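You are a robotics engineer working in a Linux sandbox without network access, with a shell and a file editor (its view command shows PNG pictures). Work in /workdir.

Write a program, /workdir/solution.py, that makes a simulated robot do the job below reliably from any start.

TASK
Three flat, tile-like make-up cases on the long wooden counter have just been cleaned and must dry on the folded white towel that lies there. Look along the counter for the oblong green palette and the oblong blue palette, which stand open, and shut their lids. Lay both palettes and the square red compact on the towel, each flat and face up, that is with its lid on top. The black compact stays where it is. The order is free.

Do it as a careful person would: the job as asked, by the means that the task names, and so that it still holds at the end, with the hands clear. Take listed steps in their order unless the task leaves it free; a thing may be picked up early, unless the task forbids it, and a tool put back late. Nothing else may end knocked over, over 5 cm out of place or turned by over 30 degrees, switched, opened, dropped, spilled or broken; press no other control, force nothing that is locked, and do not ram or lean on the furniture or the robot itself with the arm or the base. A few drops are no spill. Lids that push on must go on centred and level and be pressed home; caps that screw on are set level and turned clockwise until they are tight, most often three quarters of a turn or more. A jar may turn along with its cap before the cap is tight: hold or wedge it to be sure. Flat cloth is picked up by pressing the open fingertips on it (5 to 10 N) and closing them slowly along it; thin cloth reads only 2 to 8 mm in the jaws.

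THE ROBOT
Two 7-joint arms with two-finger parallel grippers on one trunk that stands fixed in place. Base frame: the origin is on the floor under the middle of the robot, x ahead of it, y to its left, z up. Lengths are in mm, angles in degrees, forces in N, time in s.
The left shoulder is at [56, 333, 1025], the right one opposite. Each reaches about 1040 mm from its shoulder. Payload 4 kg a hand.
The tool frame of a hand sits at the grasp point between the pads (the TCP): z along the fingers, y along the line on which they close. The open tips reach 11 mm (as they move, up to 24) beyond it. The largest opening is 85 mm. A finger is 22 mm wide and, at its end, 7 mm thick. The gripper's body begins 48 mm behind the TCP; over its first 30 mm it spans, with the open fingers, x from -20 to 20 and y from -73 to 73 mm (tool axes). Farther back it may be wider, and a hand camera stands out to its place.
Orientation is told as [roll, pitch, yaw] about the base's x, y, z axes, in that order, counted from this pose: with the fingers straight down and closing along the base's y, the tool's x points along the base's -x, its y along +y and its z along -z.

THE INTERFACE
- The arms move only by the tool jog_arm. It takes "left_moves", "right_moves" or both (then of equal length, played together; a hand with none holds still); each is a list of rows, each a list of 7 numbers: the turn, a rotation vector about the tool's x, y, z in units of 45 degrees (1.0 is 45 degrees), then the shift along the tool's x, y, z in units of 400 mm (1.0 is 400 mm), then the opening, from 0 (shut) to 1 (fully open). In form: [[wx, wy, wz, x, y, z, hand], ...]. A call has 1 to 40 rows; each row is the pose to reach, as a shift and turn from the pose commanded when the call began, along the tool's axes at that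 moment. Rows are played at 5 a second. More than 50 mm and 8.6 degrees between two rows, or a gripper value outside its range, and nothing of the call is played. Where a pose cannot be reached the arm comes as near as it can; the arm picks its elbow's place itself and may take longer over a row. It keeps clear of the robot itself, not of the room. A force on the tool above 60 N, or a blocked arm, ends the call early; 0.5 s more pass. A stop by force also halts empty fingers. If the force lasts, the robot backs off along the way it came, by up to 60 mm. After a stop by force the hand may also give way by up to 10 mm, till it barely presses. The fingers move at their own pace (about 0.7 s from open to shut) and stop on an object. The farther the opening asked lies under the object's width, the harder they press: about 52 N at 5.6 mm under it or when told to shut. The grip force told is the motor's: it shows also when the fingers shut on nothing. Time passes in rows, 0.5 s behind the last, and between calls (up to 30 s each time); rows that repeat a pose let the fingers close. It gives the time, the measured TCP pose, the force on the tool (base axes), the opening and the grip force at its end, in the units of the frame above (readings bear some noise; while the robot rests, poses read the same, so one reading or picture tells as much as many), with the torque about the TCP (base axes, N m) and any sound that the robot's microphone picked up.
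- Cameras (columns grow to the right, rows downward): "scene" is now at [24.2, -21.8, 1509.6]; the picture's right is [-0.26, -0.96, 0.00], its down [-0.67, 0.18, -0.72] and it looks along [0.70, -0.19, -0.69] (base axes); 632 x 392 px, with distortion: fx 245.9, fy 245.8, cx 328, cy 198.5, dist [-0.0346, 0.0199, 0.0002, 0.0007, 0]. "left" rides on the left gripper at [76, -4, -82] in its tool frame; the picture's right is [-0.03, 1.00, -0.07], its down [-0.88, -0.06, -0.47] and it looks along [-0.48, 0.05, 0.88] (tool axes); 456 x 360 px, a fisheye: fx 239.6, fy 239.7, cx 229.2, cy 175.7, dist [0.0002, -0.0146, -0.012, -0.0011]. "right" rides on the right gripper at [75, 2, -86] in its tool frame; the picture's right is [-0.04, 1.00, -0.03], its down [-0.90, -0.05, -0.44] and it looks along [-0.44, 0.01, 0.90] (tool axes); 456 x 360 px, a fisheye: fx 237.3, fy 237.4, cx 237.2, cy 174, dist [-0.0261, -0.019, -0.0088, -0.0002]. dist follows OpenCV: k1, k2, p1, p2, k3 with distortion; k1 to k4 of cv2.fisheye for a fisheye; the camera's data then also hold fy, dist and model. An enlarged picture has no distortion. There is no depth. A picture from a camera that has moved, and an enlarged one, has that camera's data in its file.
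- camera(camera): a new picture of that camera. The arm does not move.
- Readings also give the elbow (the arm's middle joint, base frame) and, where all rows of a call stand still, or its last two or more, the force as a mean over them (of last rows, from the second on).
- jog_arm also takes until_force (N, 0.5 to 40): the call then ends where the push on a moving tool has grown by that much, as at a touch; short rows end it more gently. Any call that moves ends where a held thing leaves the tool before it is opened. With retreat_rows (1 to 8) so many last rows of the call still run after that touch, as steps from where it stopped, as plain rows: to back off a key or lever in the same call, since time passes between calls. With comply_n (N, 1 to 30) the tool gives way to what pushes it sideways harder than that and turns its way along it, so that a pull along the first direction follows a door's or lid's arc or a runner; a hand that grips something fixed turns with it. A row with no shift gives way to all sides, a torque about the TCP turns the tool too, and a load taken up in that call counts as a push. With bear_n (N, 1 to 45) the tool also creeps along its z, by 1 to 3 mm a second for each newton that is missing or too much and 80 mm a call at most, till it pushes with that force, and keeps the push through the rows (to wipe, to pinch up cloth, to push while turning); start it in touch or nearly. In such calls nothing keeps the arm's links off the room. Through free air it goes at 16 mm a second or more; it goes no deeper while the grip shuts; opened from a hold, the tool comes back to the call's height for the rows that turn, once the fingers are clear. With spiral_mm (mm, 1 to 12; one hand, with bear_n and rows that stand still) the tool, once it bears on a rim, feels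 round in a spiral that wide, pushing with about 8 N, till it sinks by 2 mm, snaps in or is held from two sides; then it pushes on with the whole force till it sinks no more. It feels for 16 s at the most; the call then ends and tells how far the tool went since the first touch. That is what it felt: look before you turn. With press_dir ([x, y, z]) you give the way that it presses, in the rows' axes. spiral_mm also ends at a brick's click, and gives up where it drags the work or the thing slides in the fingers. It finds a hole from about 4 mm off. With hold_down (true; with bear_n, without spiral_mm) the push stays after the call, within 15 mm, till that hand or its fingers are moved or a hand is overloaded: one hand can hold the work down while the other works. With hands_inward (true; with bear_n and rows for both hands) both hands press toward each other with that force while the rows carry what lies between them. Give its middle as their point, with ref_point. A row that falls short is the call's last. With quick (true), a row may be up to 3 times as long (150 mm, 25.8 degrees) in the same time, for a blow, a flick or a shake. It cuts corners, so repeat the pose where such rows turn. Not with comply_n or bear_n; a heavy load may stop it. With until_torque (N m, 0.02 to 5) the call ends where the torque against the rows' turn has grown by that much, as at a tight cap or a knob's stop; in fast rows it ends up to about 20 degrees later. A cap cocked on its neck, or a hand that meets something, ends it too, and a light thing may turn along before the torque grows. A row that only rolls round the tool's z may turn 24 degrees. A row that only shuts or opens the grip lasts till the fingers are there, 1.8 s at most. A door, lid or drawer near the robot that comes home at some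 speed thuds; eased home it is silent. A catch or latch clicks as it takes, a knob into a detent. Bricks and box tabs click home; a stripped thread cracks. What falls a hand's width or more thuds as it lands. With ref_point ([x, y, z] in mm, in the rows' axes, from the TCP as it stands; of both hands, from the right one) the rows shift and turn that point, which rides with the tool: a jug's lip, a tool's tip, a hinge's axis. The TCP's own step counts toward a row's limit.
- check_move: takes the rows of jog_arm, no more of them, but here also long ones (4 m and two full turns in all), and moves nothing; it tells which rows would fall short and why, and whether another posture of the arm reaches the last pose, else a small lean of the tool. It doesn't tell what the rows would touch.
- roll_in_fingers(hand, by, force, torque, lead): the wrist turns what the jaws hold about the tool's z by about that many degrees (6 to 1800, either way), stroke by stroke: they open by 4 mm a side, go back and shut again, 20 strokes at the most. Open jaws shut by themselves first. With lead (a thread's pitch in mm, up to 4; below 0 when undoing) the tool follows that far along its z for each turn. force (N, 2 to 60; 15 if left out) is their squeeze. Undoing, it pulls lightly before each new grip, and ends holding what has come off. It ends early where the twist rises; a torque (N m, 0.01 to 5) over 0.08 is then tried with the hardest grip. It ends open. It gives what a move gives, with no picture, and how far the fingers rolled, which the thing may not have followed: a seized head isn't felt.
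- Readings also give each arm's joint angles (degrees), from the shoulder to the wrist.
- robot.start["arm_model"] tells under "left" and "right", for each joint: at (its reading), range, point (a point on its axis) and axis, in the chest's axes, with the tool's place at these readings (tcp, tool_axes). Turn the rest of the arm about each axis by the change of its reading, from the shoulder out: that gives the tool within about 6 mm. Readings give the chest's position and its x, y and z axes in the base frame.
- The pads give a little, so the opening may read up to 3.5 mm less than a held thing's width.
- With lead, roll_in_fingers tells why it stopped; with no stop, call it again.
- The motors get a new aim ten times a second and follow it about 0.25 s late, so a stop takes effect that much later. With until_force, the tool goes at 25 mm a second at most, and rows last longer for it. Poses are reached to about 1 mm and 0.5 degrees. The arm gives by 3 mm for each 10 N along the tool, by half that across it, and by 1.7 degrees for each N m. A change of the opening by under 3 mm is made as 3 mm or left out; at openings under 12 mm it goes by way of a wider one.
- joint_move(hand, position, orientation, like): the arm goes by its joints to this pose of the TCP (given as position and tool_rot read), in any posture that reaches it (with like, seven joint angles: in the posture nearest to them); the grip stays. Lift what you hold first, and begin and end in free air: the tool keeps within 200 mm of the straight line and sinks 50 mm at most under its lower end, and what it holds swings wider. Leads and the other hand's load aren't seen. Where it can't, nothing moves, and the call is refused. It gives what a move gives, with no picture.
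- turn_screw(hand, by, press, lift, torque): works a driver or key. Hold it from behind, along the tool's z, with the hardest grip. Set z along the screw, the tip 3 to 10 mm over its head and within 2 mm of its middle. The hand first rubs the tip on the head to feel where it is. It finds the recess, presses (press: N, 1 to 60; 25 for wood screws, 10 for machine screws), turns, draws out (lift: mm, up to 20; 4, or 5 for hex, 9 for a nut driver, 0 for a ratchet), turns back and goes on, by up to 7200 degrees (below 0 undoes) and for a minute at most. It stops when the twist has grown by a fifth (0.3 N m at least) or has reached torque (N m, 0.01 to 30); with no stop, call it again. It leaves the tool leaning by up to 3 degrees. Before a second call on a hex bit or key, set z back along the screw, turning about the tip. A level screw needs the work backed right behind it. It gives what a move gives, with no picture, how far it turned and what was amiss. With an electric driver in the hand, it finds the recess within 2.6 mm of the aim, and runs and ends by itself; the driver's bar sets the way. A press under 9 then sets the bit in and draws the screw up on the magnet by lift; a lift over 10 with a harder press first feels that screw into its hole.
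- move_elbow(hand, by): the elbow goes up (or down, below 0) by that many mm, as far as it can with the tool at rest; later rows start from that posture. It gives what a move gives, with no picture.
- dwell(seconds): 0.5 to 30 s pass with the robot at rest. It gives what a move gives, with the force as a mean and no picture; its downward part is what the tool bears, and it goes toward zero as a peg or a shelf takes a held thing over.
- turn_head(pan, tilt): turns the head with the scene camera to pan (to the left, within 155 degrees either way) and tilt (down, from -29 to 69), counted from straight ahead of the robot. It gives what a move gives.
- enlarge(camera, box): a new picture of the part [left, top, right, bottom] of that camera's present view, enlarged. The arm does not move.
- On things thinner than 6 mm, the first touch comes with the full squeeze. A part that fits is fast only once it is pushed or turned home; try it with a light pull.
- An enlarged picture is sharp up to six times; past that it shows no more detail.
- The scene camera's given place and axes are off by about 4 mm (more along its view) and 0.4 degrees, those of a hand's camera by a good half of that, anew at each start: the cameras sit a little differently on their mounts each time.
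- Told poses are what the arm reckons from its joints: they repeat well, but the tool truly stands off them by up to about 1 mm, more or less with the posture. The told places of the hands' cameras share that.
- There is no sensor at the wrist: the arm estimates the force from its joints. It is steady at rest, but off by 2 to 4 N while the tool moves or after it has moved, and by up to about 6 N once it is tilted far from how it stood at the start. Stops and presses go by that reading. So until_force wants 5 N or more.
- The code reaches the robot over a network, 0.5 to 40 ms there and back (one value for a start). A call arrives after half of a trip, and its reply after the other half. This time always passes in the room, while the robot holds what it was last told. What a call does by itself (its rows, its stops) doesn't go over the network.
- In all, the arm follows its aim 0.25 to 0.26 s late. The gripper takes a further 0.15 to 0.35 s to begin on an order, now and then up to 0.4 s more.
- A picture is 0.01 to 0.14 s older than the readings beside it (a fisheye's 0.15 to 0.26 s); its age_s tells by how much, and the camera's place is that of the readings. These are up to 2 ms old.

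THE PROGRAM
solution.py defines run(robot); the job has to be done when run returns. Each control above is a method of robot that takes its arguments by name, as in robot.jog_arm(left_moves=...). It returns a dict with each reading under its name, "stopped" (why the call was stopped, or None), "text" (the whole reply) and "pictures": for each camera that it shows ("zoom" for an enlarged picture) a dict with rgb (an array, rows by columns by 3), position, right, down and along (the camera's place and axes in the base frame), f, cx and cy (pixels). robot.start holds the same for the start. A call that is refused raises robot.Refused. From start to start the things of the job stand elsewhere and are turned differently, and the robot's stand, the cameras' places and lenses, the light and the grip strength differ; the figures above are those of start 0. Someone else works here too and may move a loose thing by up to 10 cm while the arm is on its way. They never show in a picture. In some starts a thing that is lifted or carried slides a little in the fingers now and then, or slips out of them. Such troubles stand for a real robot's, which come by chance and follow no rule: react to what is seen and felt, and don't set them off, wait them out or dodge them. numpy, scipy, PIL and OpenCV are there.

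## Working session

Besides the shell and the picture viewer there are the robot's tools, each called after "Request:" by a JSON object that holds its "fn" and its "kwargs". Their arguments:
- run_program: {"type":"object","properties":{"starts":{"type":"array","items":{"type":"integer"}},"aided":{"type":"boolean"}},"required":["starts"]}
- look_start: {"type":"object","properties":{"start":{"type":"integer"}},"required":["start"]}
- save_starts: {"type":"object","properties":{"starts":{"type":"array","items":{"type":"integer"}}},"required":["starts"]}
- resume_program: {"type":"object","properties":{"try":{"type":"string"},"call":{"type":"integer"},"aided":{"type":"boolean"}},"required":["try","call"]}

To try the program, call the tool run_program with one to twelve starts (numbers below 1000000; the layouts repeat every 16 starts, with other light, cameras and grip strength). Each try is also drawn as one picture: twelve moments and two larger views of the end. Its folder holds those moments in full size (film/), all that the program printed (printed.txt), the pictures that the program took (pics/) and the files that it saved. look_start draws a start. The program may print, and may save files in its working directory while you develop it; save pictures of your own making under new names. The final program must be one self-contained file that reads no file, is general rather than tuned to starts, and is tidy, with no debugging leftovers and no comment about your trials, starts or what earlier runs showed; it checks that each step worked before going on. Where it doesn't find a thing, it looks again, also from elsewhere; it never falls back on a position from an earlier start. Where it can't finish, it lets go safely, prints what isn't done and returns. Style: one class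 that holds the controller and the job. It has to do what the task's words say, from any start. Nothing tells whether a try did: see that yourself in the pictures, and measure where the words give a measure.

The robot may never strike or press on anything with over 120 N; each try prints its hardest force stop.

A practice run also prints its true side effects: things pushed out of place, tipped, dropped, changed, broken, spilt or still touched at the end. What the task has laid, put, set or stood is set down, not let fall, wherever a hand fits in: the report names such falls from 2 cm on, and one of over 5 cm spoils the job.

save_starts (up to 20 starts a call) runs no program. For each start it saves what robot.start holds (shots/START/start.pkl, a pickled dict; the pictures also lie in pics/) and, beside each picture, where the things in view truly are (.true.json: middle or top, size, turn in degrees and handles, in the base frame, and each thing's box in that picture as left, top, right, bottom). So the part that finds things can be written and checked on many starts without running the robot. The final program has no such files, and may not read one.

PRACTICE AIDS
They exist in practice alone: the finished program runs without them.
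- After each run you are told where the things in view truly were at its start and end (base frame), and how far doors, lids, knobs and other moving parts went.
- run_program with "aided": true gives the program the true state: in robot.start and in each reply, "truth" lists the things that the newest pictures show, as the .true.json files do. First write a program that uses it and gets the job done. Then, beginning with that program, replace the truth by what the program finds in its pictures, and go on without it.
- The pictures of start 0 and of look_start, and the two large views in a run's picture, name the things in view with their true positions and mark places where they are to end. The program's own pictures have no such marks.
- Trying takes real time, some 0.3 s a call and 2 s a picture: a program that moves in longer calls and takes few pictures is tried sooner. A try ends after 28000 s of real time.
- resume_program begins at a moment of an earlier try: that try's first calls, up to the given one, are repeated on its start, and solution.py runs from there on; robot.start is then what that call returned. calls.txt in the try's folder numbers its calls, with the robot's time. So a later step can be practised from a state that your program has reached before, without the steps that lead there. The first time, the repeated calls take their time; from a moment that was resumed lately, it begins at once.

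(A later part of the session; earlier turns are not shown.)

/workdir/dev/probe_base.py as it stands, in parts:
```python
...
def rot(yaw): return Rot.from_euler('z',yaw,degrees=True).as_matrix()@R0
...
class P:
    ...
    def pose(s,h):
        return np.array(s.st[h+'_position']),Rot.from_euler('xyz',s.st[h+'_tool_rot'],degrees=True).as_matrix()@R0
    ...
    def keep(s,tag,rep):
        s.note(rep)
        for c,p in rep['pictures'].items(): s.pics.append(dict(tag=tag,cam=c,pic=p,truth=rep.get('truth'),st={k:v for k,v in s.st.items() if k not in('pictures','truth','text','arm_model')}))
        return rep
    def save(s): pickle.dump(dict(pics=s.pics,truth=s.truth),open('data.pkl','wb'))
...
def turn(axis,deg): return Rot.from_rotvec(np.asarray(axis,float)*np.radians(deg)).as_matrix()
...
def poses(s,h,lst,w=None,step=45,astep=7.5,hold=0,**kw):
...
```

View /workdir/v/a.png

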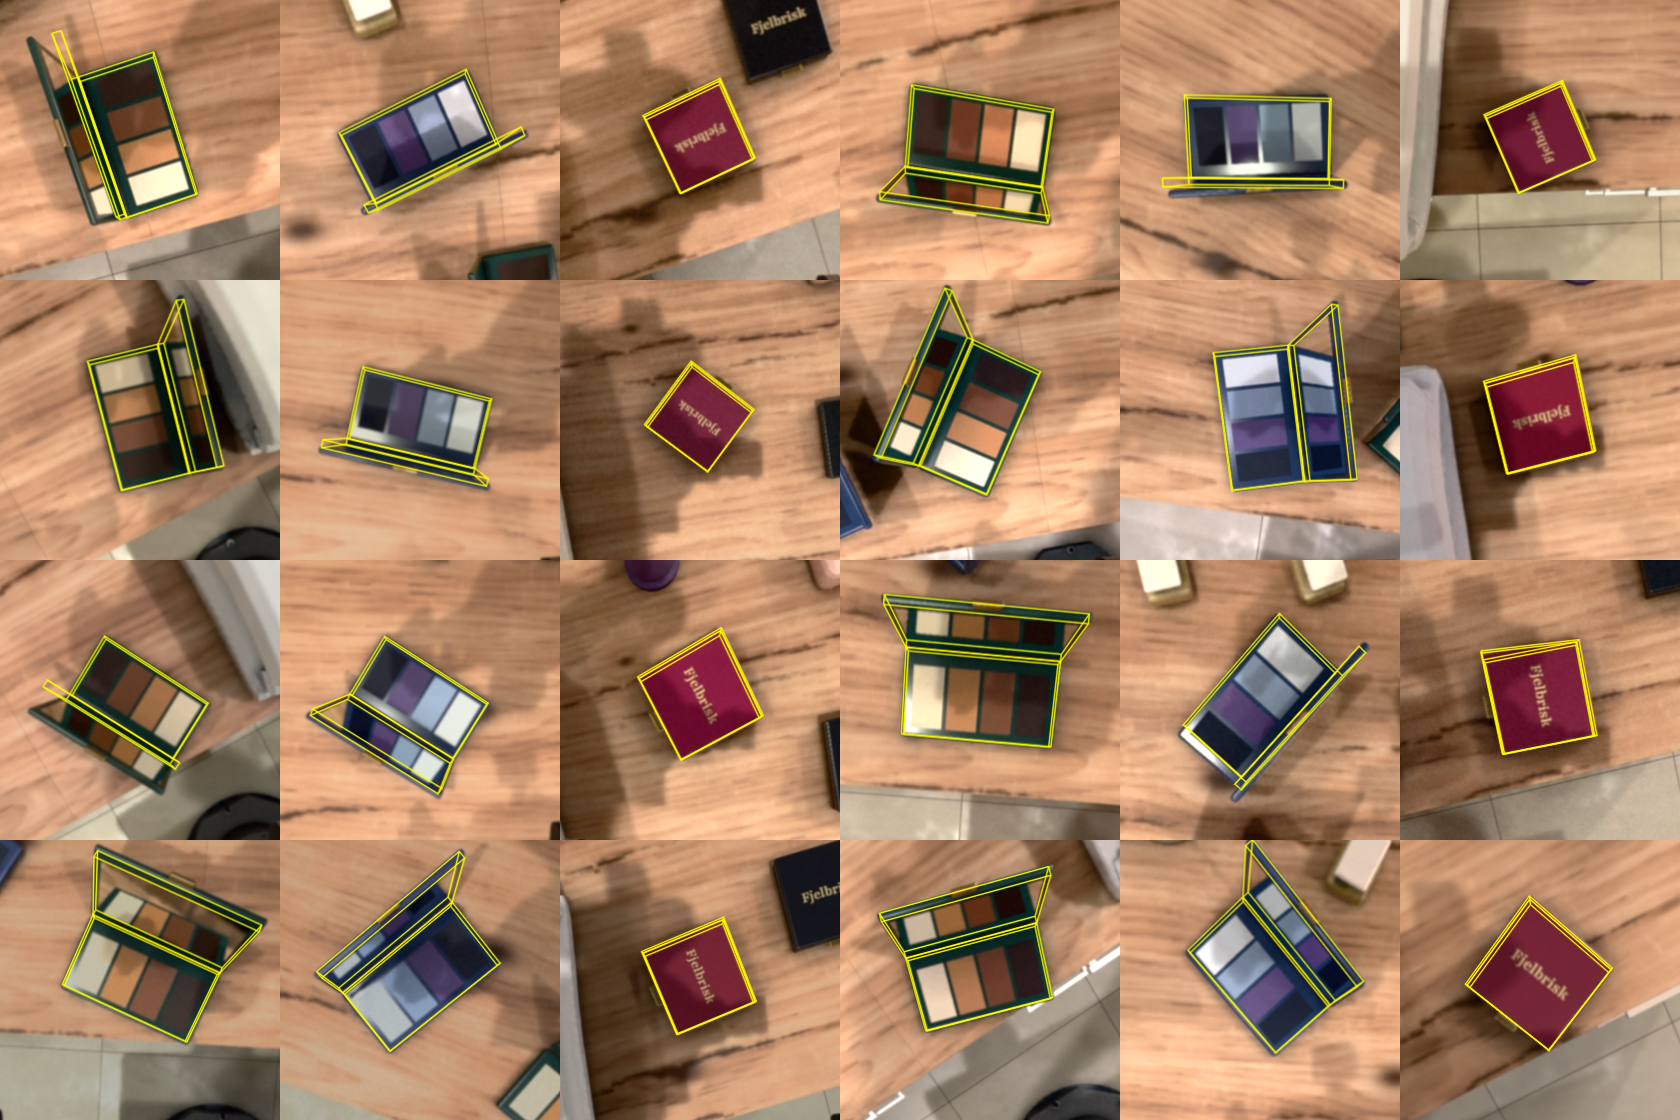

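```bash
cd /workdir; cat dev/probe_base.py > solution.py; cat >> solution.py <<'EOF'
def run(robot):
    s=P(robot); s.show=lambda *a:None
    try: go(s,robot)
    finally: s.save()
def go(s,robot):
    c=robot.start['pictures']['scene']; p=np.array(robot.start['right_position'])+[0,0,60]
    q=(p-c['position'])@np.array([c['right'],c['down'],c['along']]).T; u,v=q[:2]/q[2]*c['f']+[c['cx'],c['cy']]; r=130/q[2]*c['f']
    s.keep('grip',robot.enlarge(camera='scene',box=[int(u-r),int(v-r*.8),int(u+r),int(v+r*.8)]))
    s.keep('fing',robot.enlarge(camera='right',box=[100,180,370,320]))
    s.keep('fing',robot.enlarge(camera='left',box=[100,180,370,320]))
    p,R=s.pose('right')
    s.poses('right',[(p+[60,0,30],rot(350)@turn([0,1,0],40))],w=25,hold=2)
    s.keep('grip',robot.enlarge(camera='scene',box=[int(u-r),int(v-r*1.2),int(u+r),int(v+r*.3)]))
    for b in ([-30,-20,200,200],[10.5,20.2,100.7,99]):
        try: print(robot.enlarge(camera='left',box=b)['text'])
        except robot.Refused as e: print('refused',e)
EOF
sed -i 's/rot(350)@turn(\[0,1,0\],40)/rot(1 if s.yaw("right")<180 else 359)@turn([0,1,0],-35)/' solution.py
```

```text
(no output)
```

Request:
{"fn": "run_program", "kwargs": {"starts": [2], "aided": true}}

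```text
start 2: the program ran to its end; ended at 2 s after 7 calls; force stops 0; side effects: none; picture: runs/007_start2/film.png
truly, at the start (base frame, mm): green eye shadow palette lid middle [569.0, 108.0, 867.0], turned to 111.2 degrees (shut 0.0, open 115.0); eye shadow palette middle [586.0, 71.0, 837.0], turned 26.0 degrees; folded bath towel middle [650.0, -197.0, 877.0]; blue eye shadow palette lid middle [675.0, 385.0, 867.0], turned to 114.9 degrees (shut 0.0, open 115.0); eye shadow palette middle [709.0, 360.0, 837.0], turned 54.0 degrees; powder compact middle [707.0, -525.0, 838.0], turned -167.0 degrees
truly, at the end (base frame, mm): green eye shadow palette lid middle [569.0, 108.0, 867.0], turned to 111.2 degrees (shut 0.0, open 115.0); eye shadow palette middle [586.0, 71.0, 837.0], turned 26.0 degrees; folded bath towel middle [650.0, -197.0, 877.0]; blue eye shadow palette lid middle [675.0, 385.0, 867.0], turned to 114.9 degrees (shut 0.0, open 115.0); eye shadow palette middle [709.0, 360.0, 837.0], turned 54.0 degrees; powder compact middle [707.0, -525.0, 838.0], turned -167.0 degrees
truly, parts that move: green eye shadow palette lid turns from 0 (shut) to 115 (open) degrees: 111.2 at the start, 111.2 to 111.2 on the way, 111.2 at the end; blue eye shadow palette lid turns from 0 (shut) to 115 (open) degrees: 114.9 at the start, 114.9 to 114.9 on the way, 114.9 at the end
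refused -30 is not a number from 0 to 456
1.15 times; it has an f, cx and cy of its own
```

```bash
cd /workdir && ls && ls dev runs && cat dev/p1_geometry.py
```

```text
dev
pics
runs
shots
solution.py
start0
v
dev:
col.py
p1_geometry.py
p2_vision.py
probe_base.py
t1.py

runs:
003_start1
004_start0
005_start3
005_start4
006_start0
006_start1
006_start2
006_start3
006_start4
006_start5
006_start6
006_start7
007_start2
"""Shut the green and blue palettes and lay them and the red compact on the towel.

The head camera finds the things and the hand cameras measure them, by fitting
box models to their outlines. A palette slides away if its lid is merely pushed,
so the lid is pinched and swung most of the way before it is pressed home.
Lengths are in mm, angles in degrees, forces in N; places are in the base frame.
"""
from collections import namedtuple
from itertools import product

import cv2
import numpy as np
from scipy import ndimage
from scipy.spatial.transform import Rotation

# A case or the towel: middle of its underside, heading of its length, size, and
# lid angle. The hinge runs along the length, on the left of that heading.
Thing = namedtuple("Thing", "name x y z yaw length width height lid")
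Box = namedtuple("Box", "centre axes half")
Pose = namedtuple("Pose", "position axes")
# A pinhole picture, its colours balanced on the wood; hidden marks the robot.
View = namedtuple("View", "origin axes f centre rgb hidden")

UP = np.array([0.0, 0.0, 1.0])
FINGERS_DOWN = np.diag([-1.0, 1.0, -1.0])
SIDES = {"left": 1, "right": -1}
GREEN, BLUE, RED, TOWEL = "green palette", "blue palette", "red compact", "towel"
CASES = (GREEN, BLUE, RED)

# Rough length, width and height (of a case: without its lid) that fits start from.
SIZES = {GREEN: (110, 60, 8), BLUE: (110, 60, 8), RED: (68, 68, 9), TOWEL: (370, 250, 86)}
# Hue, hue tolerance and full saturation in log-chroma space.
HUES = {GREEN: (195, 30, 0.22), BLUE: (112, 42, 0.25), RED: (22, 12, 0.6)}
WOOD = np.array([190.0, 140.0, 105.0], np.float32)
LID_THICKNESS = 5.0
TAB_LENGTH = 5.0
FULL_OPENING = 85.0
CORNERS = np.array(list(product((-1.0, 1.0), repeat=3)))
SURFACE = np.array(list(product(np.linspace(-1, 1, 7), np.linspace(-1, 1, 5), (-1.0, 1.0))))


# ---------------------------------------------------------------- geometry

def wrap(angle):
    return (angle + 180) % 360 - 180


def sin(angle):
    return np.sin(np.radians(angle))


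def cos(angle):
    return np.cos(np.radians(angle))


def bearing(vector):
    return np.degrees(np.arctan2(vector[1], vector[0]))


def about_x(angle):
    c, s = cos(angle), sin(angle)
    return np.array([[1, 0, 0], [0, c, -s], [0, s, c]])


def about_y(angle):
    c, s = cos(angle), sin(angle)
    return np.array([[c, 0, s], [0, 1, 0], [-s, 0, c]])


def about_z(angle):
    c, s = cos(angle), sin(angle)
    return np.array([[c, -s, 0], [s, c, 0], [0, 0, 1]])


def ramp(value, zero_at, one_at):
    return np.clip((value - zero_at) / (one_at - zero_at), 0, 1)


def grid(*ranges):
    return np.stack(np.meshgrid(*ranges, indexing="ij"), axis=-1)


def foot(thing):
    return np.array([thing.x, thing.y, thing.z])


def shifted(thing, shift):
    x, y, z = foot(thing) + shift
    return thing._replace(x=x, y=y, z=z)


def apart(first, second):
    return np.hypot(first.x - second.x, first.y - second.y)


def lid_frame(case):
    """Middle of the hinge; x runs along it, the lid lies along -y, z is its outside."""
    axes = about_z(case.yaw)
    hinge = foot(case) + axes @ [0, case.width / 2, case.height]
    return Pose(hinge, axes @ about_x(-case.lid))


def boxes(thing):
    """The body of a thing and, for a case, its lid."""
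    half = np.array([thing.length, thing.width, thing.height]) / 2
    parts = [Box(foot(thing) + UP * half[2], about_z(thing.yaw), half)]
    if thing.name != TOWEL:
        hinge, axes = lid_frame(thing)
        half = np.array([half[0], half[1], LID_THICKNESS / 2])
        parts.append(Box(hinge + axes @ [0, -half[1], half[2]], axes, half))
    return parts


def box_points(box, local=CORNERS):
    return box.centre + (local * box.half) @ box.axes.T


def box_distance(box, points):
    """Distance of points from a box, negative inside it."""
    beyond = np.abs((points - box.centre) @ box.axes) - box.half
    return np.linalg.norm(np.maximum(beyond, 0), axis=-1) + np.minimum(beyond.max(axis=-1), 0)


def tip_reach(opening):
    """How far the fingertips, which swing on an arc, stand beyond the TCP."""
    return np.sqrt(57.5 ** 2 - (opening / 2 - 5.7) ** 2) - 33


def finger_sections(opening):
    """Cuts through one finger from tip to palm: z, half breadth, inner y, outer y."""
    tip, pad = tip_reach(opening), opening / 2
    return np.array([[tip, 11, pad, pad + 8], [tip - 18, 11, pad, pad + 10],
                     [tip - 36, 12, pad, pad + 16], [tip - 47, 19, pad, pad + 31],
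                     [tip - 68, 20, pad / 2, pad / 2 + 49], [tip - 90, 20, 0, pad / 6 + 63]])
```

```bash
cd /workdir && cat dev/p2_vision.py
```

```text
# ------------------------------------------------------------------ vision

def make_view(picture):
    """A view from an enlarged picture."""
    rgb = cv2.GaussianBlur(np.asarray(picture["rgb"], np.float32), (0, 0), 0.8)
    red, blue = chroma(rgb)
    wood = (red > 0.05) & (red < 0.65) & (blue < 0.02) & (red - blue > 0.3) & (rgb[..., 1] > 40)
    if wood.mean() > 0.05:
        rgb *= WOOD / np.median(rgb[wood], axis=0)
    axes = np.array([picture["right"], picture["down"], picture["along"]], float).T
    return View(np.array(picture["position"], float), axes, picture["f"],
                np.array([picture["cx"], picture["cy"]]), rgb, np.zeros(rgb.shape[:2], bool))


def project(view, points):
    local = (points - view.origin) @ view.axes
    return local[..., :2] / np.maximum(local[..., 2:], 1.0) * view.f + view.centre


def on_plane(view, pixels, z):
    """Where the rays through pixels meet the level plane at height z."""
    slopes = (np.asarray(pixels, float) - view.centre) / view.f
    rays = slopes @ view.axes[:, :2].T + view.axes[:, 2]
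    return view.origin + rays * (z - view.origin[2]) / np.minimum(rays[..., 2:], -1e-3)


def pixels_per_mm(view, point):
    return view.f / max((point - view.origin) @ view.axes[:, 2], 30.0)


def pixel_grid(view):
    rows, columns = view.hidden.shape
    return grid(np.arange(rows), np.arange(columns))[..., ::-1]


def sample(image, pixels, outside=np.nan, order=1):
    return ndimage.map_coordinates(np.asarray(image, np.float32), [pixels[..., 1], pixels[..., 0]],
                                   order=order, cval=outside)


def paint(image, pixels, value=1):
    """Fill the convex hull of some pixels."""
    hull = cv2.convexHull(np.round(np.clip(pixels, -1e4, 1e4) * 8).astype(np.int32))
    cv2.fillConvexPoly(image, hull, value, shift=3)


def silhouette(view, things, margin=0.0):
    mask = np.zeros(view.hidden.shape, np.uint8)
    for thing in things:
        for box in boxes(thing):
            points = box_points(box._replace(half=box.half + margin), SURFACE)
            points = points[(points - view.origin) @ view.axes[:, 2] > 20]
            if len(points):
                paint(mask, project(view, points))
    return mask > 0


def disc(radius):
    size = 2 * max(1, int(round(radius))) + 1
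    return cv2.getStructuringElement(cv2.MORPH_ELLIPSE, (size, size))


def chroma(rgb):
    logs = np.log(rgb + 10)
    return logs[..., 0] - logs[..., 1], logs[..., 2] - logs[..., 1]


def likeness(view, name):
    """How well each pixel matches the colour of a thing, from 0 to 1."""
    red, blue = chroma(view.rgb)
    saturation, brightness = np.hypot(red, blue), view.rgb.mean(axis=-1)
    if name == TOWEL:
        return ramp(saturation, 0.32, 0.2) * ramp(brightness, 30, 70)
    hue, tolerance, full = HUES[name]
    off_hue = np.abs(wrap(bearing((red, blue)) - hue))
    return (ramp(off_hue, tolerance + 12, tolerance) * ramp(saturation, full / 2, full)
            * ramp(brightness, 190, 130))


def bare_wood(view):
    red, blue = chroma(view.rgb)
    return (red > 0.15) & (red < 0.55) & (blue > -0.56) & (blue < -0.14) & (view.rgb[..., 1] > 18)


def edge_image(view, name):
    """An image that steps down from the thing to its surroundings."""
    if name == TOWEL:
        return likeness(view, name)
    darkness = ramp(np.log(view.rgb[..., :2].mean(axis=-1) + 5), np.log(170), np.log(40))
    return 0.6 * likeness(view, name) + 0.4 * darkness


def outline(view, thing):
    """Samples of a thing's outline: for each box, box coordinates and outward pixel normals."""
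    covered = silhouette(view, [thing])
    spacing = thing.width / 20
    samples = []
    for box in boxes(thing):
        eye = (view.origin - box.centre) @ box.axes / box.half
        points, normals = [np.zeros((0, 3))], [np.zeros((0, 2))]
        for along, first, second in product(range(3), (-1, 1), (-1, 1)):
            i, j = (along + 1) % 3, (along + 2) % 3
            count = int(2 * box.half[along] / spacing) - 2
            if count < 2 or (eye[i] * first > 1) == (eye[j] * second > 1):
                continue
            local = np.zeros((count, 3))
            local[:, along] = np.linspace(-0.88, 0.88, count)
            local[:, i], local[:, j] = first, second
            pixels = project(view, box_points(box, local))
            run_x, run_y = pixels[-1] - pixels[0]
            normal = np.array([run_y, -run_x]) / max(np.hypot(run_x, run_y), 1e-6)
            normal *= np.sign(normal @ (pixels[0] - project(view, box.centre)))
            outer = sample(covered, pixels + 3 * normal, outside=0, order=0) == 0
            points.append(local[outer])
            normals.append(np.tile(normal, (outer.sum(), 1)))
        samples.append((np.vstack(points), np.vstack(normals)))
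    return samples


def outline_pixels(view, thing, samples):
    return project(view, np.vstack([box_points(box, local)
                                    for box, (local, _) in zip(boxes(thing), samples)]))


def find_edges(view, image, thing, reach):
    """Seek the thing's edge up to reach mm to either side of its modelled outline.

    Returns the outline samples, their normals, each edge's offset in pixels and
    its strength (NaN where the outline can't be seen).
    """
    samples = outline(view, thing)
    normals = np.vstack([normal for _, normal in samples])
    span = max(reach * pixels_per_mm(view, foot(thing)), 1.5)
    steps = np.arange(-span - 2, span + 2.1, 0.5)
    lines = outline_pixels(view, thing, samples)[:, None] + steps[:, None] * normals[:, None]
    profiles = sample(np.where(view.hidden, np.nan, image), lines)
    drops = profiles[:, :-8] - profiles[:, 8:]
    sharpness = drops + profiles[:, 3:-5] - profiles[:, 5:-3]
    steps = steps[4:-4]
    best = np.argmax(np.nan_to_num(sharpness) * (1 - 0.3 * (steps / span) ** 2), axis=1)
    strength = drops[np.arange(len(best)), best]
    strength[np.isnan(drops[:, len(steps) // 2])] = np.nan
    return samples, normals, steps[best], strength


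def varied(thing, fields, changes):
    """A thing with some fields changed; a case keeps its proportions."""
    new = thing._replace(**{field: getattr(thing, field) + change
                            for field, change in zip(fields, changes)})
    if thing.name == TOWEL:
        return new
    scale = new.width / thing.width
    return new._replace(length=thing.length * scale, height=thing.height * scale)


def refine(view, image, guess, spreads, reaches):
    """Fit the fields named in spreads (their prior uncertainty) to the edges in a view."""
    fields, sigma = list(spreads), np.array(list(spreads.values()), float)
    change = np.zeros(len(fields))
    for reach in reaches:
        thing = varied(guess, fields, change * sigma)
        samples, normals, offsets, strength = find_edges(view, image, thing, reach)
        pixels = outline_pixels(view, thing, samples)
        nudged = [varied(guess, fields, (change + 0.01 * unit) * sigma) for unit in np.eye(len(fields))]
        slopes = np.array([((outline_pixels(view, other, samples) - pixels) * normals).sum(axis=1)
                           for other in nudged]).T / 0.01
        noise = max(0.3 * reach * pixels_per_mm(view, foot(thing)), 0.8)
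        step = np.zeros(len(fields))
        for _ in range(6):
            misfit = (offsets - slopes @ step) / noise
            weights = ramp(np.nan_to_num(strength), 0.08, 0.4) / (1 + misfit ** 2) / (2 * noise) ** 2
            weighted = slopes.T * weights
            step = np.linalg.solve(weighted @ slopes + np.eye(len(fields)), weighted @ offsets - change)
        change += step
    return varied(guess, fields, change * sigma)


def support(view, image, thing, reach=1.5):
    """The share of the visible outline that lies on an edge, and the share that is visible."""
    strength = find_edges(view, image, thing, reach)[3]
    seen = ~np.isnan(strength)
    if not seen.any():
        return 0.0, 0.0
    return ramp(strength[seen], 0.08, 0.3).mean(), seen.mean()


def template(view, thing, corner, scale, size):
    """Masks of where a thing shows its own colour, and where its pans or mirror."""
    labels = np.zeros((size, size), np.uint8)
    parts = list(zip(boxes(thing), (1, -1)))
    if thing.name != TOWEL:
        hinge, axes = lid_frame(thing)
        if (view.origin - hinge) @ axes[:, 2] < 0:
            parts.reverse()
    for box, inside in parts:
        paint(labels, (project(view, box_points(box)) - corner) * scale, 1)
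        if thing.lid > 0 and inside * (view.origin - box.centre) @ box.axes[:, 2] > box.half[2]:
            inset = CORNERS * [0.88, 0.78, 0] + [0, 0, inside]
            paint(labels, (project(view, box_points(box, inset)) - corner) * scale, 2)
    return (labels == 1).astype(np.float32), (labels == 2).astype(np.float32)


def match_shapes(view, colour, guesses, slack):
    """Slide guesses, all at one place, up to slack mm over a colour map: (score, thing) each."""
    first = guesses[0]
    cell = first.width / 40
    scale = 1 / (cell * pixels_per_mm(view, foot(first)))
    size, border = int(2.2 * first.length / cell), int(slack / cell)
    middle = project(view, foot(first))
    corner = middle - size / 2 / scale
    steps = np.arange(-border, size + border) / scale
    pixels = grid(steps, steps)[..., ::-1] + corner
    patch = sample(np.where(view.hidden, np.nan, colour), pixels)
    on_body, on_inset = np.nan_to_num(patch - 0.3), np.nan_to_num(0.5 * patch - 0.02)
    matches = []
    for guess in guesses:
        body, inset = template(view, guess, corner, scale, size)
        scores = (cv2.matchTemplate(on_body, body, cv2.TM_CCORR)
                  + cv2.matchTemplate(on_inset, inset, cv2.TM_CCORR))
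        _, score, _, at = cv2.minMaxLoc(scores)
        place = on_plane(view, middle + (np.array(at) - border) / scale, guess.z)
        matches.append((score * cell ** 2 / (first.length * first.width), shifted(guess, place - foot(guess))))
    return sorted(matches, key=lambda match: -match[0])


def explained(view, colour, thing):
    """The share of its colour in and around a thing that lies within its outline."""
    colour = colour * ~view.hidden
    inside = colour[silhouette(view, [thing], thing.width / 30)].sum()
    return inside / (colour[silhouette(view, [thing], thing.width / 3)].sum() + 10)


def rate(view, colour, image, thing):
    """How well a fitted case agrees with the picture, from 0 to 1."""
    on_edges, seen = support(view, image, thing)
    return on_edges * explained(view, colour, thing) * ramp(seen, 0.15, 0.45)


def refine_case(view, image, case, measured):
    """Fit a case's place and lid, and its size or, once that is measured, its height."""
    spreads = {"x": 10, "y": 10, "yaw": 10, **({"z": 4} if measured else {"width": 3})}
    if case.lid > 0:
        spreads["lid"] = 10
    return refine(view, image, case, spreads, (7, 5, 3, 2))


def fit_case(view, rough, measured=False):
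    """The best (rating, case) near a rough place, whatever its heading and lid angle."""
    colour, image = likeness(view, rough.name), edge_image(view, rough.name)
    fits = []
    for lids, yaws, keep in (((0,), range(0, 180, 10), 2), ((35, 65), range(0, 360, 12), 2),
                             ((90, 110), range(0, 360, 12), 5)):
        guesses = [rough._replace(yaw=yaw, lid=lid) for yaw, lid in product(yaws, lids)]
        for _, guess in match_shapes(view, colour, guesses, 55)[:keep]:
            case = refine_case(view, image, guess, measured)
            if abs(case.width / SIZES[case.name][1] - 1) < 0.2 and (case.lid == 0 or 12 < case.lid < 125):
                rating = rate(view, colour, image, case)
                fill = match_shapes(view, colour, [case], 0)[0][0]
                fits.append((rating + fill, rating, case))
    return max(fits)[1:] if fits else (0.0, rough)


def colour_spots(view, name, z, allowed, count):
    """The places at height z, where allowed, with the most of a thing's colour around them."""
    places = on_plane(view, pixel_grid(view), z)
    colour = (likeness(view, name) * (allowed(places) & ~view.hidden)).astype(np.float32)
    rows, columns = colour.shape
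    length, width, _ = SIZES[name]
    window = max(int(width * pixels_per_mm(view, places[rows // 2, columns // 2])), 3)
    density = cv2.blur(cv2.blur(colour, (window, window)), (window, window))
    spots = []
    while len(spots) < count and density.max() > 0.008:
        spots.append(places[np.unravel_index(density.argmax(), density.shape)])
        density[np.linalg.norm(places - spots[-1], axis=-1) < 1.1 * length] = 0
    return spots


def fit_towel(view, rough):
    """The best (rating, towel) near a rough place."""
    colour = likeness(view, TOWEL)
    guesses = [rough._replace(yaw=yaw) for yaw in range(0, 180, 6)]
    towel = match_shapes(view, colour, guesses, 150)[0][1]
    spreads = {"x": 20, "y": 20, "yaw": 8, "length": 15, "width": 10, "height": 4}
    towel = refine(view, colour, towel, spreads, (25, 15, 10, 8))
    return support(view, colour, towel, 8)[0] * explained(view, colour, towel), towel


def plane_height(first, second, heights):
    """The height at which the wood grain of two views coincides, and how well it does."""
    def grain(view):
        grey = np.log(view.rgb.mean(axis=-1) + 10)
        return np.where(bare_wood(view) & ~view.hidden,
                        np.clip(grey - cv2.GaussianBlur(grey, (0, 0), 4), -0.1, 0.1), np.nan)

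    here, there = grain(first)[::3, ::3], grain(second)
    pixels, here = pixel_grid(first)[::3, ::3][~np.isnan(here)], here[~np.isnan(here)]
    scores = []
    for z in heights:
        other = sample(there, project(second, on_plane(first, pixels, z)))
        both = ~np.isnan(other)
        scores.append(np.corrcoef(here[both], other[both])[0, 1] if both.sum() > 500 else 0)
    return heights[int(np.argmax(scores))], max(scores)


def front_edge(view, z):
    """The counter's front edge as (x at y = 0, slope), from a view down onto it."""
    xs = view.origin[0] + np.arange(-330, 0, 2.0)
    ys = view.origin[1] + np.arange(-300, 300, 5.0)
    wood = np.where(view.hidden, np.nan, bare_wood(view))
    best = (0.0, None)
    for slope in np.arange(-0.35, 0.35, 0.005):
        places = grid(xs, ys, [z])[:, :, 0]
        places[..., 0] += slope * (ys - view.origin[1])
        strip = sample(wood, project(view, places))
        rise = np.nansum(strip[4:] - strip[:-4], axis=1) + np.nansum(strip[3:-1] - strip[1:-3], axis=1)
        if rise.max() > best[0]:
            best = (rise.max(), (xs[rise.argmax() + 2] - slope * view.origin[1], slope))
    return best[1], best[0] / (2 * len(ys))
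```

```bash
cd /workdir && cat dev/t1.py && cat dev/probe_base.py && cat solution.py | tail -60
```

```text
import pickle,time,sys
exec(open('dev/p1_geometry.py').read()+open('dev/p2_vision.py').read())
def truth_things(T):
    out={}
    for o in T:
        if o['name']=='folded bath towel':
            c=np.array(o['corners']); e=[c[1]-c[0],c[2]-c[1]]; e.sort(key=lambda v:-np.linalg.norm(v[:2]))
            h=2*(o['top_z']-o['centre'][2])-1
            out[TOWEL]=Thing(TOWEL,*o['centre'][:2],o['top_z']-h,bearing(e[0])%180,np.linalg.norm(e[0][:2]),np.linalg.norm(e[1][:2]),h,0)
    bases=[o for o in T if o['name'] in('eye shadow palette','powder compact')]
    for n in CASES:
        lid=[o for o in T if o['name'].startswith(n.split()[0]) and 'pivot' in o]
        bs=[b for b in bases if (b['name']=='powder compact')==(n==RED)]
        if not bs: continue
        if lid:
            b=min(bs,key=lambda b:np.linalg.norm(np.subtract(b['centre'],lid[0]['pivot'])))
            if np.linalg.norm(np.subtract(b['centre'],lid[0]['pivot']))>42: continue
        elif n==RED: b=bs[0]
        else: continue
        out[n]=Thing(n,*b['centre'][:2],b['foot_top_z'][0],b.get('yaw',0),*b['size'],lid[0]['now'] if lid else 0)
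    return out
def draw(view,things,im=None):
    im=np.clip(view.rgb,0,255).astype(np.uint8).copy() if im is None else im
    im[view.hidden]=im[view.hidden]//2+np.array([0,60,0],np.uint8)
    for t in things:
        for b in boxes(t):
            p=project(view,box_points(b))
            for i in range(8):
                for k in(1,2,4):
                    if not i&k: cv2.line(im,tuple((np.clip(p[i],-3000,3000)*8).astype(int).tolist()),tuple((np.clip(p[i|k],-3000,3000)*8).astype(int).tolist()),(255,255,0),1,cv2.LINE_AA,3)
    return im
def err(c,t):
    m=360 if c.lid>0 and t.lid>5 else (90 if c.name==RED else 180)
    return 'dx %.1f dy %.1f dz %.1f dyaw %.1f dW %.1f dlid %.1f'%(c.x-t.x,c.y-t.y,c.z-t.z,(c.yaw-t.yaw+m/2)%m-m/2,c.width-t.width,c.lid-t.lid)+(' dL %.1f dH %.1f'%(c.length-t.length,c.height-t.height) if c.name==TOWEL else '')
if __name__=='__main__':
  rows=[]
  for s in range(8):
    d=pickle.load(open(f'runs/006_start{s}/data.pkl','rb')); T=truth_things(d['pics'][0]['truth'])
    hv=[make_view(p['pic']) for p in d['pics'] if p['tag']=='height']
    t0=time.time(); z,q=plane_height(*hv,np.arange(700,980,1.0)); e=front_edge(hv[1],z)
    print(s,'z',z-T[GREEN].z,round(q,2),'edge',np.round(e[0],3),round(e[1],2),np.round(front_edge(hv[0],z)[0],3),round(time.time()-t0,1))
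    ims=[]
    for n,p in zip(CASES,[p for p in d['pics'] if p['tag']=='hover']):
        v=make_view(p['pic']); t0=time.time()
        sp=colour_spots(v,n,z+15,lambda P:np.ones(P.shape[:-1],bool),2)
        r,c=max(fit_case(v,Thing(n,*x[:2],z,0,*SIZES[n],0)) for x in sp)
        print('   ',n[:5],round(r,2),err(c,T[n]),round(time.time()-t0,1))
        ims.append(cv2.getRectSubPix(draw(v,[c]),(280,280),tuple(project(v,foot(c)))))
    rows.append(np.hstack(ims))
  cv2.imwrite('v/a.png',np.hstack([np.vstack(rows[:4]),np.vstack(rows[4:])])[:,:,::-1])
import numpy as np, pickle, time
from scipy.spatial.transform import Rotation as Rot
R0=np.diag([-1.,1,-1])
def rot(yaw): return Rot.from_euler('z',yaw,degrees=True).as_matrix()@R0
def tip(w): return 11+np.sqrt(57.5**2-(37-(85.4-w)/2)**2)-44
class P:
    def __init__(s,robot):
        s.r=robot; s.st=dict(robot.start); s.truth={}; s.pics=[]; s.note(robot.start)
        s.open={'left':85.,'right':85.}
    def note(s,rep):
        s.st.update(rep)
        t=rep.get('truth')
        if t:
            t=t['things'] if isinstance(t,dict) else t
            for o in t:
                n=o['name']
                if n in('eye shadow palette','powder compact'): n+=str([round(c/30) for c in o['centre'][:2]])
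                s.truth[n]=o
        return rep
    def pose(s,h):
        return np.array(s.st[h+'_position']),Rot.from_euler('xyz',s.st[h+'_tool_rot'],degrees=True).as_matrix()@R0
    def yaw(s,h): return s.st[h+'_tool_rot'][2]%360
    def path(s,h,pts,yaw=None,w=None,step=45,**kw):
        p0,R=s.pose(h); y0=s.yaw(h)
        if yaw is None: yaw=y0
        if w is not None: s.open[h]=w
        rows=[];a=p0;ya=y0
        for b in pts:
            b=np.array(b,float)
            n=max(1,int(np.ceil(max(np.linalg.norm(b-a)/step,abs(yaw-ya)/7.5))))
            for i in range(1,n+1):
                p=a+(b-a)*i/n; y=ya+(yaw-ya)*i/n
                rows.append([*(np.degrees(Rot.from_matrix(R.T@rot(y)).as_rotvec())/45),*(R.T@(p-p0)/400),s.open[h]/85])
            a=b;ya=yaw
        rep=s.note(s.r.jog_arm(**{h+'_moves':[[float(v) for v in r] for r in rows]},**kw))
        s.show(h,rep,np.round(b,1))
        return rep
    def show(s,h,rep,tag=''):
        print(rep['clock'],h,tag,'->',rep[h+'_position'],rep[h+'_tool_rot'],'F',rep[h+'_ft_force'],'w',rep[h+'_opening'],rep[h+'_finger_force'],'q',rep[h+'_joint angles'],rep['stopped'],{k:v for k,v in rep.items() if 'sound' in k or 'heard' in k})
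    def keep(s,tag,rep):
        s.note(rep)
        for c,p in rep['pictures'].items(): s.pics.append(dict(tag=tag,cam=c,pic=p,truth=rep.get('truth'),st={k:v for k,v in s.st.items() if k not in('pictures','truth','text','arm_model')}))
        return rep
    def save(s): pickle.dump(dict(pics=s.pics,truth=s.truth),open('data.pkl','wb'))
UP=np.array([0,0,1.])
def turn(axis,deg): return Rot.from_rotvec(np.asarray(axis,float)*np.radians(deg)).as_matrix()
def split(R):
    z=R[:,2]; ax=np.cross(-UP,z); n=np.linalg.norm(ax); t=ax/n*np.arctan2(n,-z[2]) if n>1e-9 else np.zeros(3)
    Q=Rot.from_rotvec(-t).as_matrix()@R@R0
    return np.degrees(np.arctan2(Q[1,0],Q[0,0]))%360,t
def poses(s,h,lst,w=None,step=45,astep=7.5,hold=0,**kw):
    p0,Ra=s.pose(h); a=p0; ya,ta=split(Ra); rows=[]
    if w is not None: s.open[h]=w
    for b,Rb in lst:
        b=np.array(b,float); yb,tb=split(Rb)
        n=max(1,int(np.ceil(max(np.linalg.norm(b-a)/step,np.hypot(yb-ya,np.degrees(np.linalg.norm(tb-ta)))*1.1/astep))))
        for i in range(1,n+1):
            f=i/n; R=Rot.from_rotvec(ta+(tb-ta)*f).as_matrix()@rot(ya+(yb-ya)*f)
            rows.append([*(np.degrees(Rot.from_matrix(Ra.T@R).as_rotvec())/45),*(Ra.T@(a+(b-a)*f-p0)/400),s.open[h]/85])
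        a,ya,ta=b,yb,tb
    rows+=[rows[-1]]*hold
    rep=s.note(s.r.jog_arm(**{h+'_moves':[[float(v) for v in r] for r in rows]},**kw))
    s.show(h,rep,np.round(b,1))
    ex=[l for l in rep['text'].split('\n') if not l.startswith(('left','right','chest','head','clock','stopped'))]
    if ex: print('    TEXT',ex)
    return rep
P.poses=poses
def tr(s,cam,name):
    t=s.r.camera(camera=cam)['truth']
    lid=[o for o in t if o['name'].startswith(name)]
    if not lid: print('   not seen',[ (o['name'],o['centre'],o.get('tilt')) for o in t if 'pal' in o['name']]); return None,None
    lid=lid[0]
    base=min([o for o in t if o['name'] in('eye shadow palette','powder compact')] or [dict(centre=[0,0,0])],key=lambda o:np.linalg.norm(np.subtract(o['centre'],lid['pivot'])))
    print('   TRUE',lid['now'],lid['pivot'],base['centre'],base.get('yaw'),base.get('tilt'))
    return lid,base
P.tr=tr
                rows.append([*(np.degrees(Rot.from_matrix(R.T@rot(y)).as_rotvec())/45),*(R.T@(p-p0)/400),s.open[h]/85])
            a=b;ya=yaw
        rep=s.note(s.r.jog_arm(**{h+'_moves':[[float(v) for v in r] for r in rows]},**kw))
        s.show(h,rep,np.round(b,1))
        return rep
    def show(s,h,rep,tag=''):
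        print(rep['clock'],h,tag,'->',rep[h+'_position'],rep[h+'_tool_rot'],'F',rep[h+'_ft_force'],'w',rep[h+'_opening'],rep[h+'_finger_force'],'q',rep[h+'_joint angles'],rep['stopped'],{k:v for k,v in rep.items() if 'sound' in k or 'heard' in k})
    def keep(s,tag,rep):
        s.note(rep)
        for c,p in rep['pictures'].items(): s.pics.append(dict(tag=tag,cam=c,pic=p,truth=rep.get('truth'),st={k:v for k,v in s.st.items() if k not in('pictures','truth','text','arm_model')}))
        return rep
    def save(s): pickle.dump(dict(pics=s.pics,truth=s.truth),open('data.pkl','wb'))
UP=np.array([0,0,1.])
def turn(axis,deg): return Rot.from_rotvec(np.asarray(axis,float)*np.radians(deg)).as_matrix()
def split(R):
    z=R[:,2]; ax=np.cross(-UP,z); n=np.linalg.norm(ax); t=ax/n*np.arctan2(n,-z[2]) if n>1e-9 else np.zeros(3)
    Q=Rot.from_rotvec(-t).as_matrix()@R@R0
    return np.degrees(np.arctan2(Q[1,0],Q[0,0]))%360,t
def poses(s,h,lst,w=None,step=45,astep=7.5,hold=0,**kw):
    p0,Ra=s.pose(h); a=p0; ya,ta=split(Ra); rows=[]
    if w is not None: s.open[h]=w
    for b,Rb in lst:
        b=np.array(b,float); yb,tb=split(Rb)
        n=max(1,int(np.ceil(max(np.linalg.norm(b-a)/step,np.hypot(yb-ya,np.degrees(np.linalg.norm(tb-ta)))*1.1/astep))))
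        for i in range(1,n+1):
            f=i/n; R=Rot.from_rotvec(ta+(tb-ta)*f).as_matrix()@rot(ya+(yb-ya)*f)
            rows.append([*(np.degrees(Rot.from_matrix(Ra.T@R).as_rotvec())/45),*(Ra.T@(a+(b-a)*f-p0)/400),s.open[h]/85])
        a,ya,ta=b,yb,tb
    rows+=[rows[-1]]*hold
    rep=s.note(s.r.jog_arm(**{h+'_moves':[[float(v) for v in r] for r in rows]},**kw))
    s.show(h,rep,np.round(b,1))
    ex=[l for l in rep['text'].split('\n') if not l.startswith(('left','right','chest','head','clock','stopped'))]
    if ex: print('    TEXT',ex)
    return rep
P.poses=poses
def tr(s,cam,name):
    t=s.r.camera(camera=cam)['truth']
    lid=[o for o in t if o['name'].startswith(name)]
    if not lid: print('   not seen',[ (o['name'],o['centre'],o.get('tilt')) for o in t if 'pal' in o['name']]); return None,None
    lid=lid[0]
    base=min([o for o in t if o['name'] in('eye shadow palette','powder compact')] or [dict(centre=[0,0,0])],key=lambda o:np.linalg.norm(np.subtract(o['centre'],lid['pivot'])))
    print('   TRUE',lid['now'],lid['pivot'],base['centre'],base.get('yaw'),base.get('tilt'))
    return lid,base
P.tr=tr
def run(robot):
    s=P(robot); s.show=lambda *a:None
    try: go(s,robot)
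    finally: s.save()
def go(s,robot):
    c=robot.start['pictures']['scene']; p=np.array(robot.start['right_position'])+[0,0,60]
    q=(p-c['position'])@np.array([c['right'],c['down'],c['along']]).T; u,v=q[:2]/q[2]*c['f']+[c['cx'],c['cy']]; r=130/q[2]*c['f']
    s.keep('grip',robot.enlarge(camera='scene',box=[int(u-r),int(v-r*.8),int(u+r),int(v+r*.8)]))
    s.keep('fing',robot.enlarge(camera='right',box=[100,180,370,320]))
    s.keep('fing',robot.enlarge(camera='left',box=[100,180,370,320]))
    p,R=s.pose('right')
    s.poses('right',[(p+[60,0,30],rot(1 if s.yaw("right")<180 else 359)@turn([0,1,0],-35))],w=25,hold=2)
    s.keep('grip',robot.enlarge(camera='scene',box=[int(u-r),int(v-r*1.2),int(u+r),int(v+r*.3)]))
    for b in ([-30,-20,200,200],[10.5,20.2,100.7,99]):
        try: print(robot.enlarge(camera='left',box=b)['text'])
        except robot.Refused as e: print('refused',e)
```

```bash
cd /workdir && cat > /tmp/a.py <<'E'
import pickle,cv2,numpy as np
d=pickle.load(open('runs/007_start2/data.pkl','rb'))
ims=[p['pic']['rgb'] for p in d['pics']]
for p in d['pics']: print(p['tag'],p['pic']['rgb'].shape,p['pic']['f'])
H=max(i.shape[0] for i in ims);W=max(i.shape[1] for i in ims)
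o=np.zeros((2*H,2*W,3),np.uint8)
for k,i in enumerate(ims): o[k//2*H:k//2*H+i.shape[0],k%2*W:k%2*W+i.shape[1]]=i
cv2.imwrite('v/a.png',o[:,:,::-1])
E
python3 /tmp/a.py
```

```text
grip (389, 632, 3) 833.9
fing (456, 456, 3) 285.2
fing (456, 456, 3) 292.8
grip (389, 632, 3) 883.8
```

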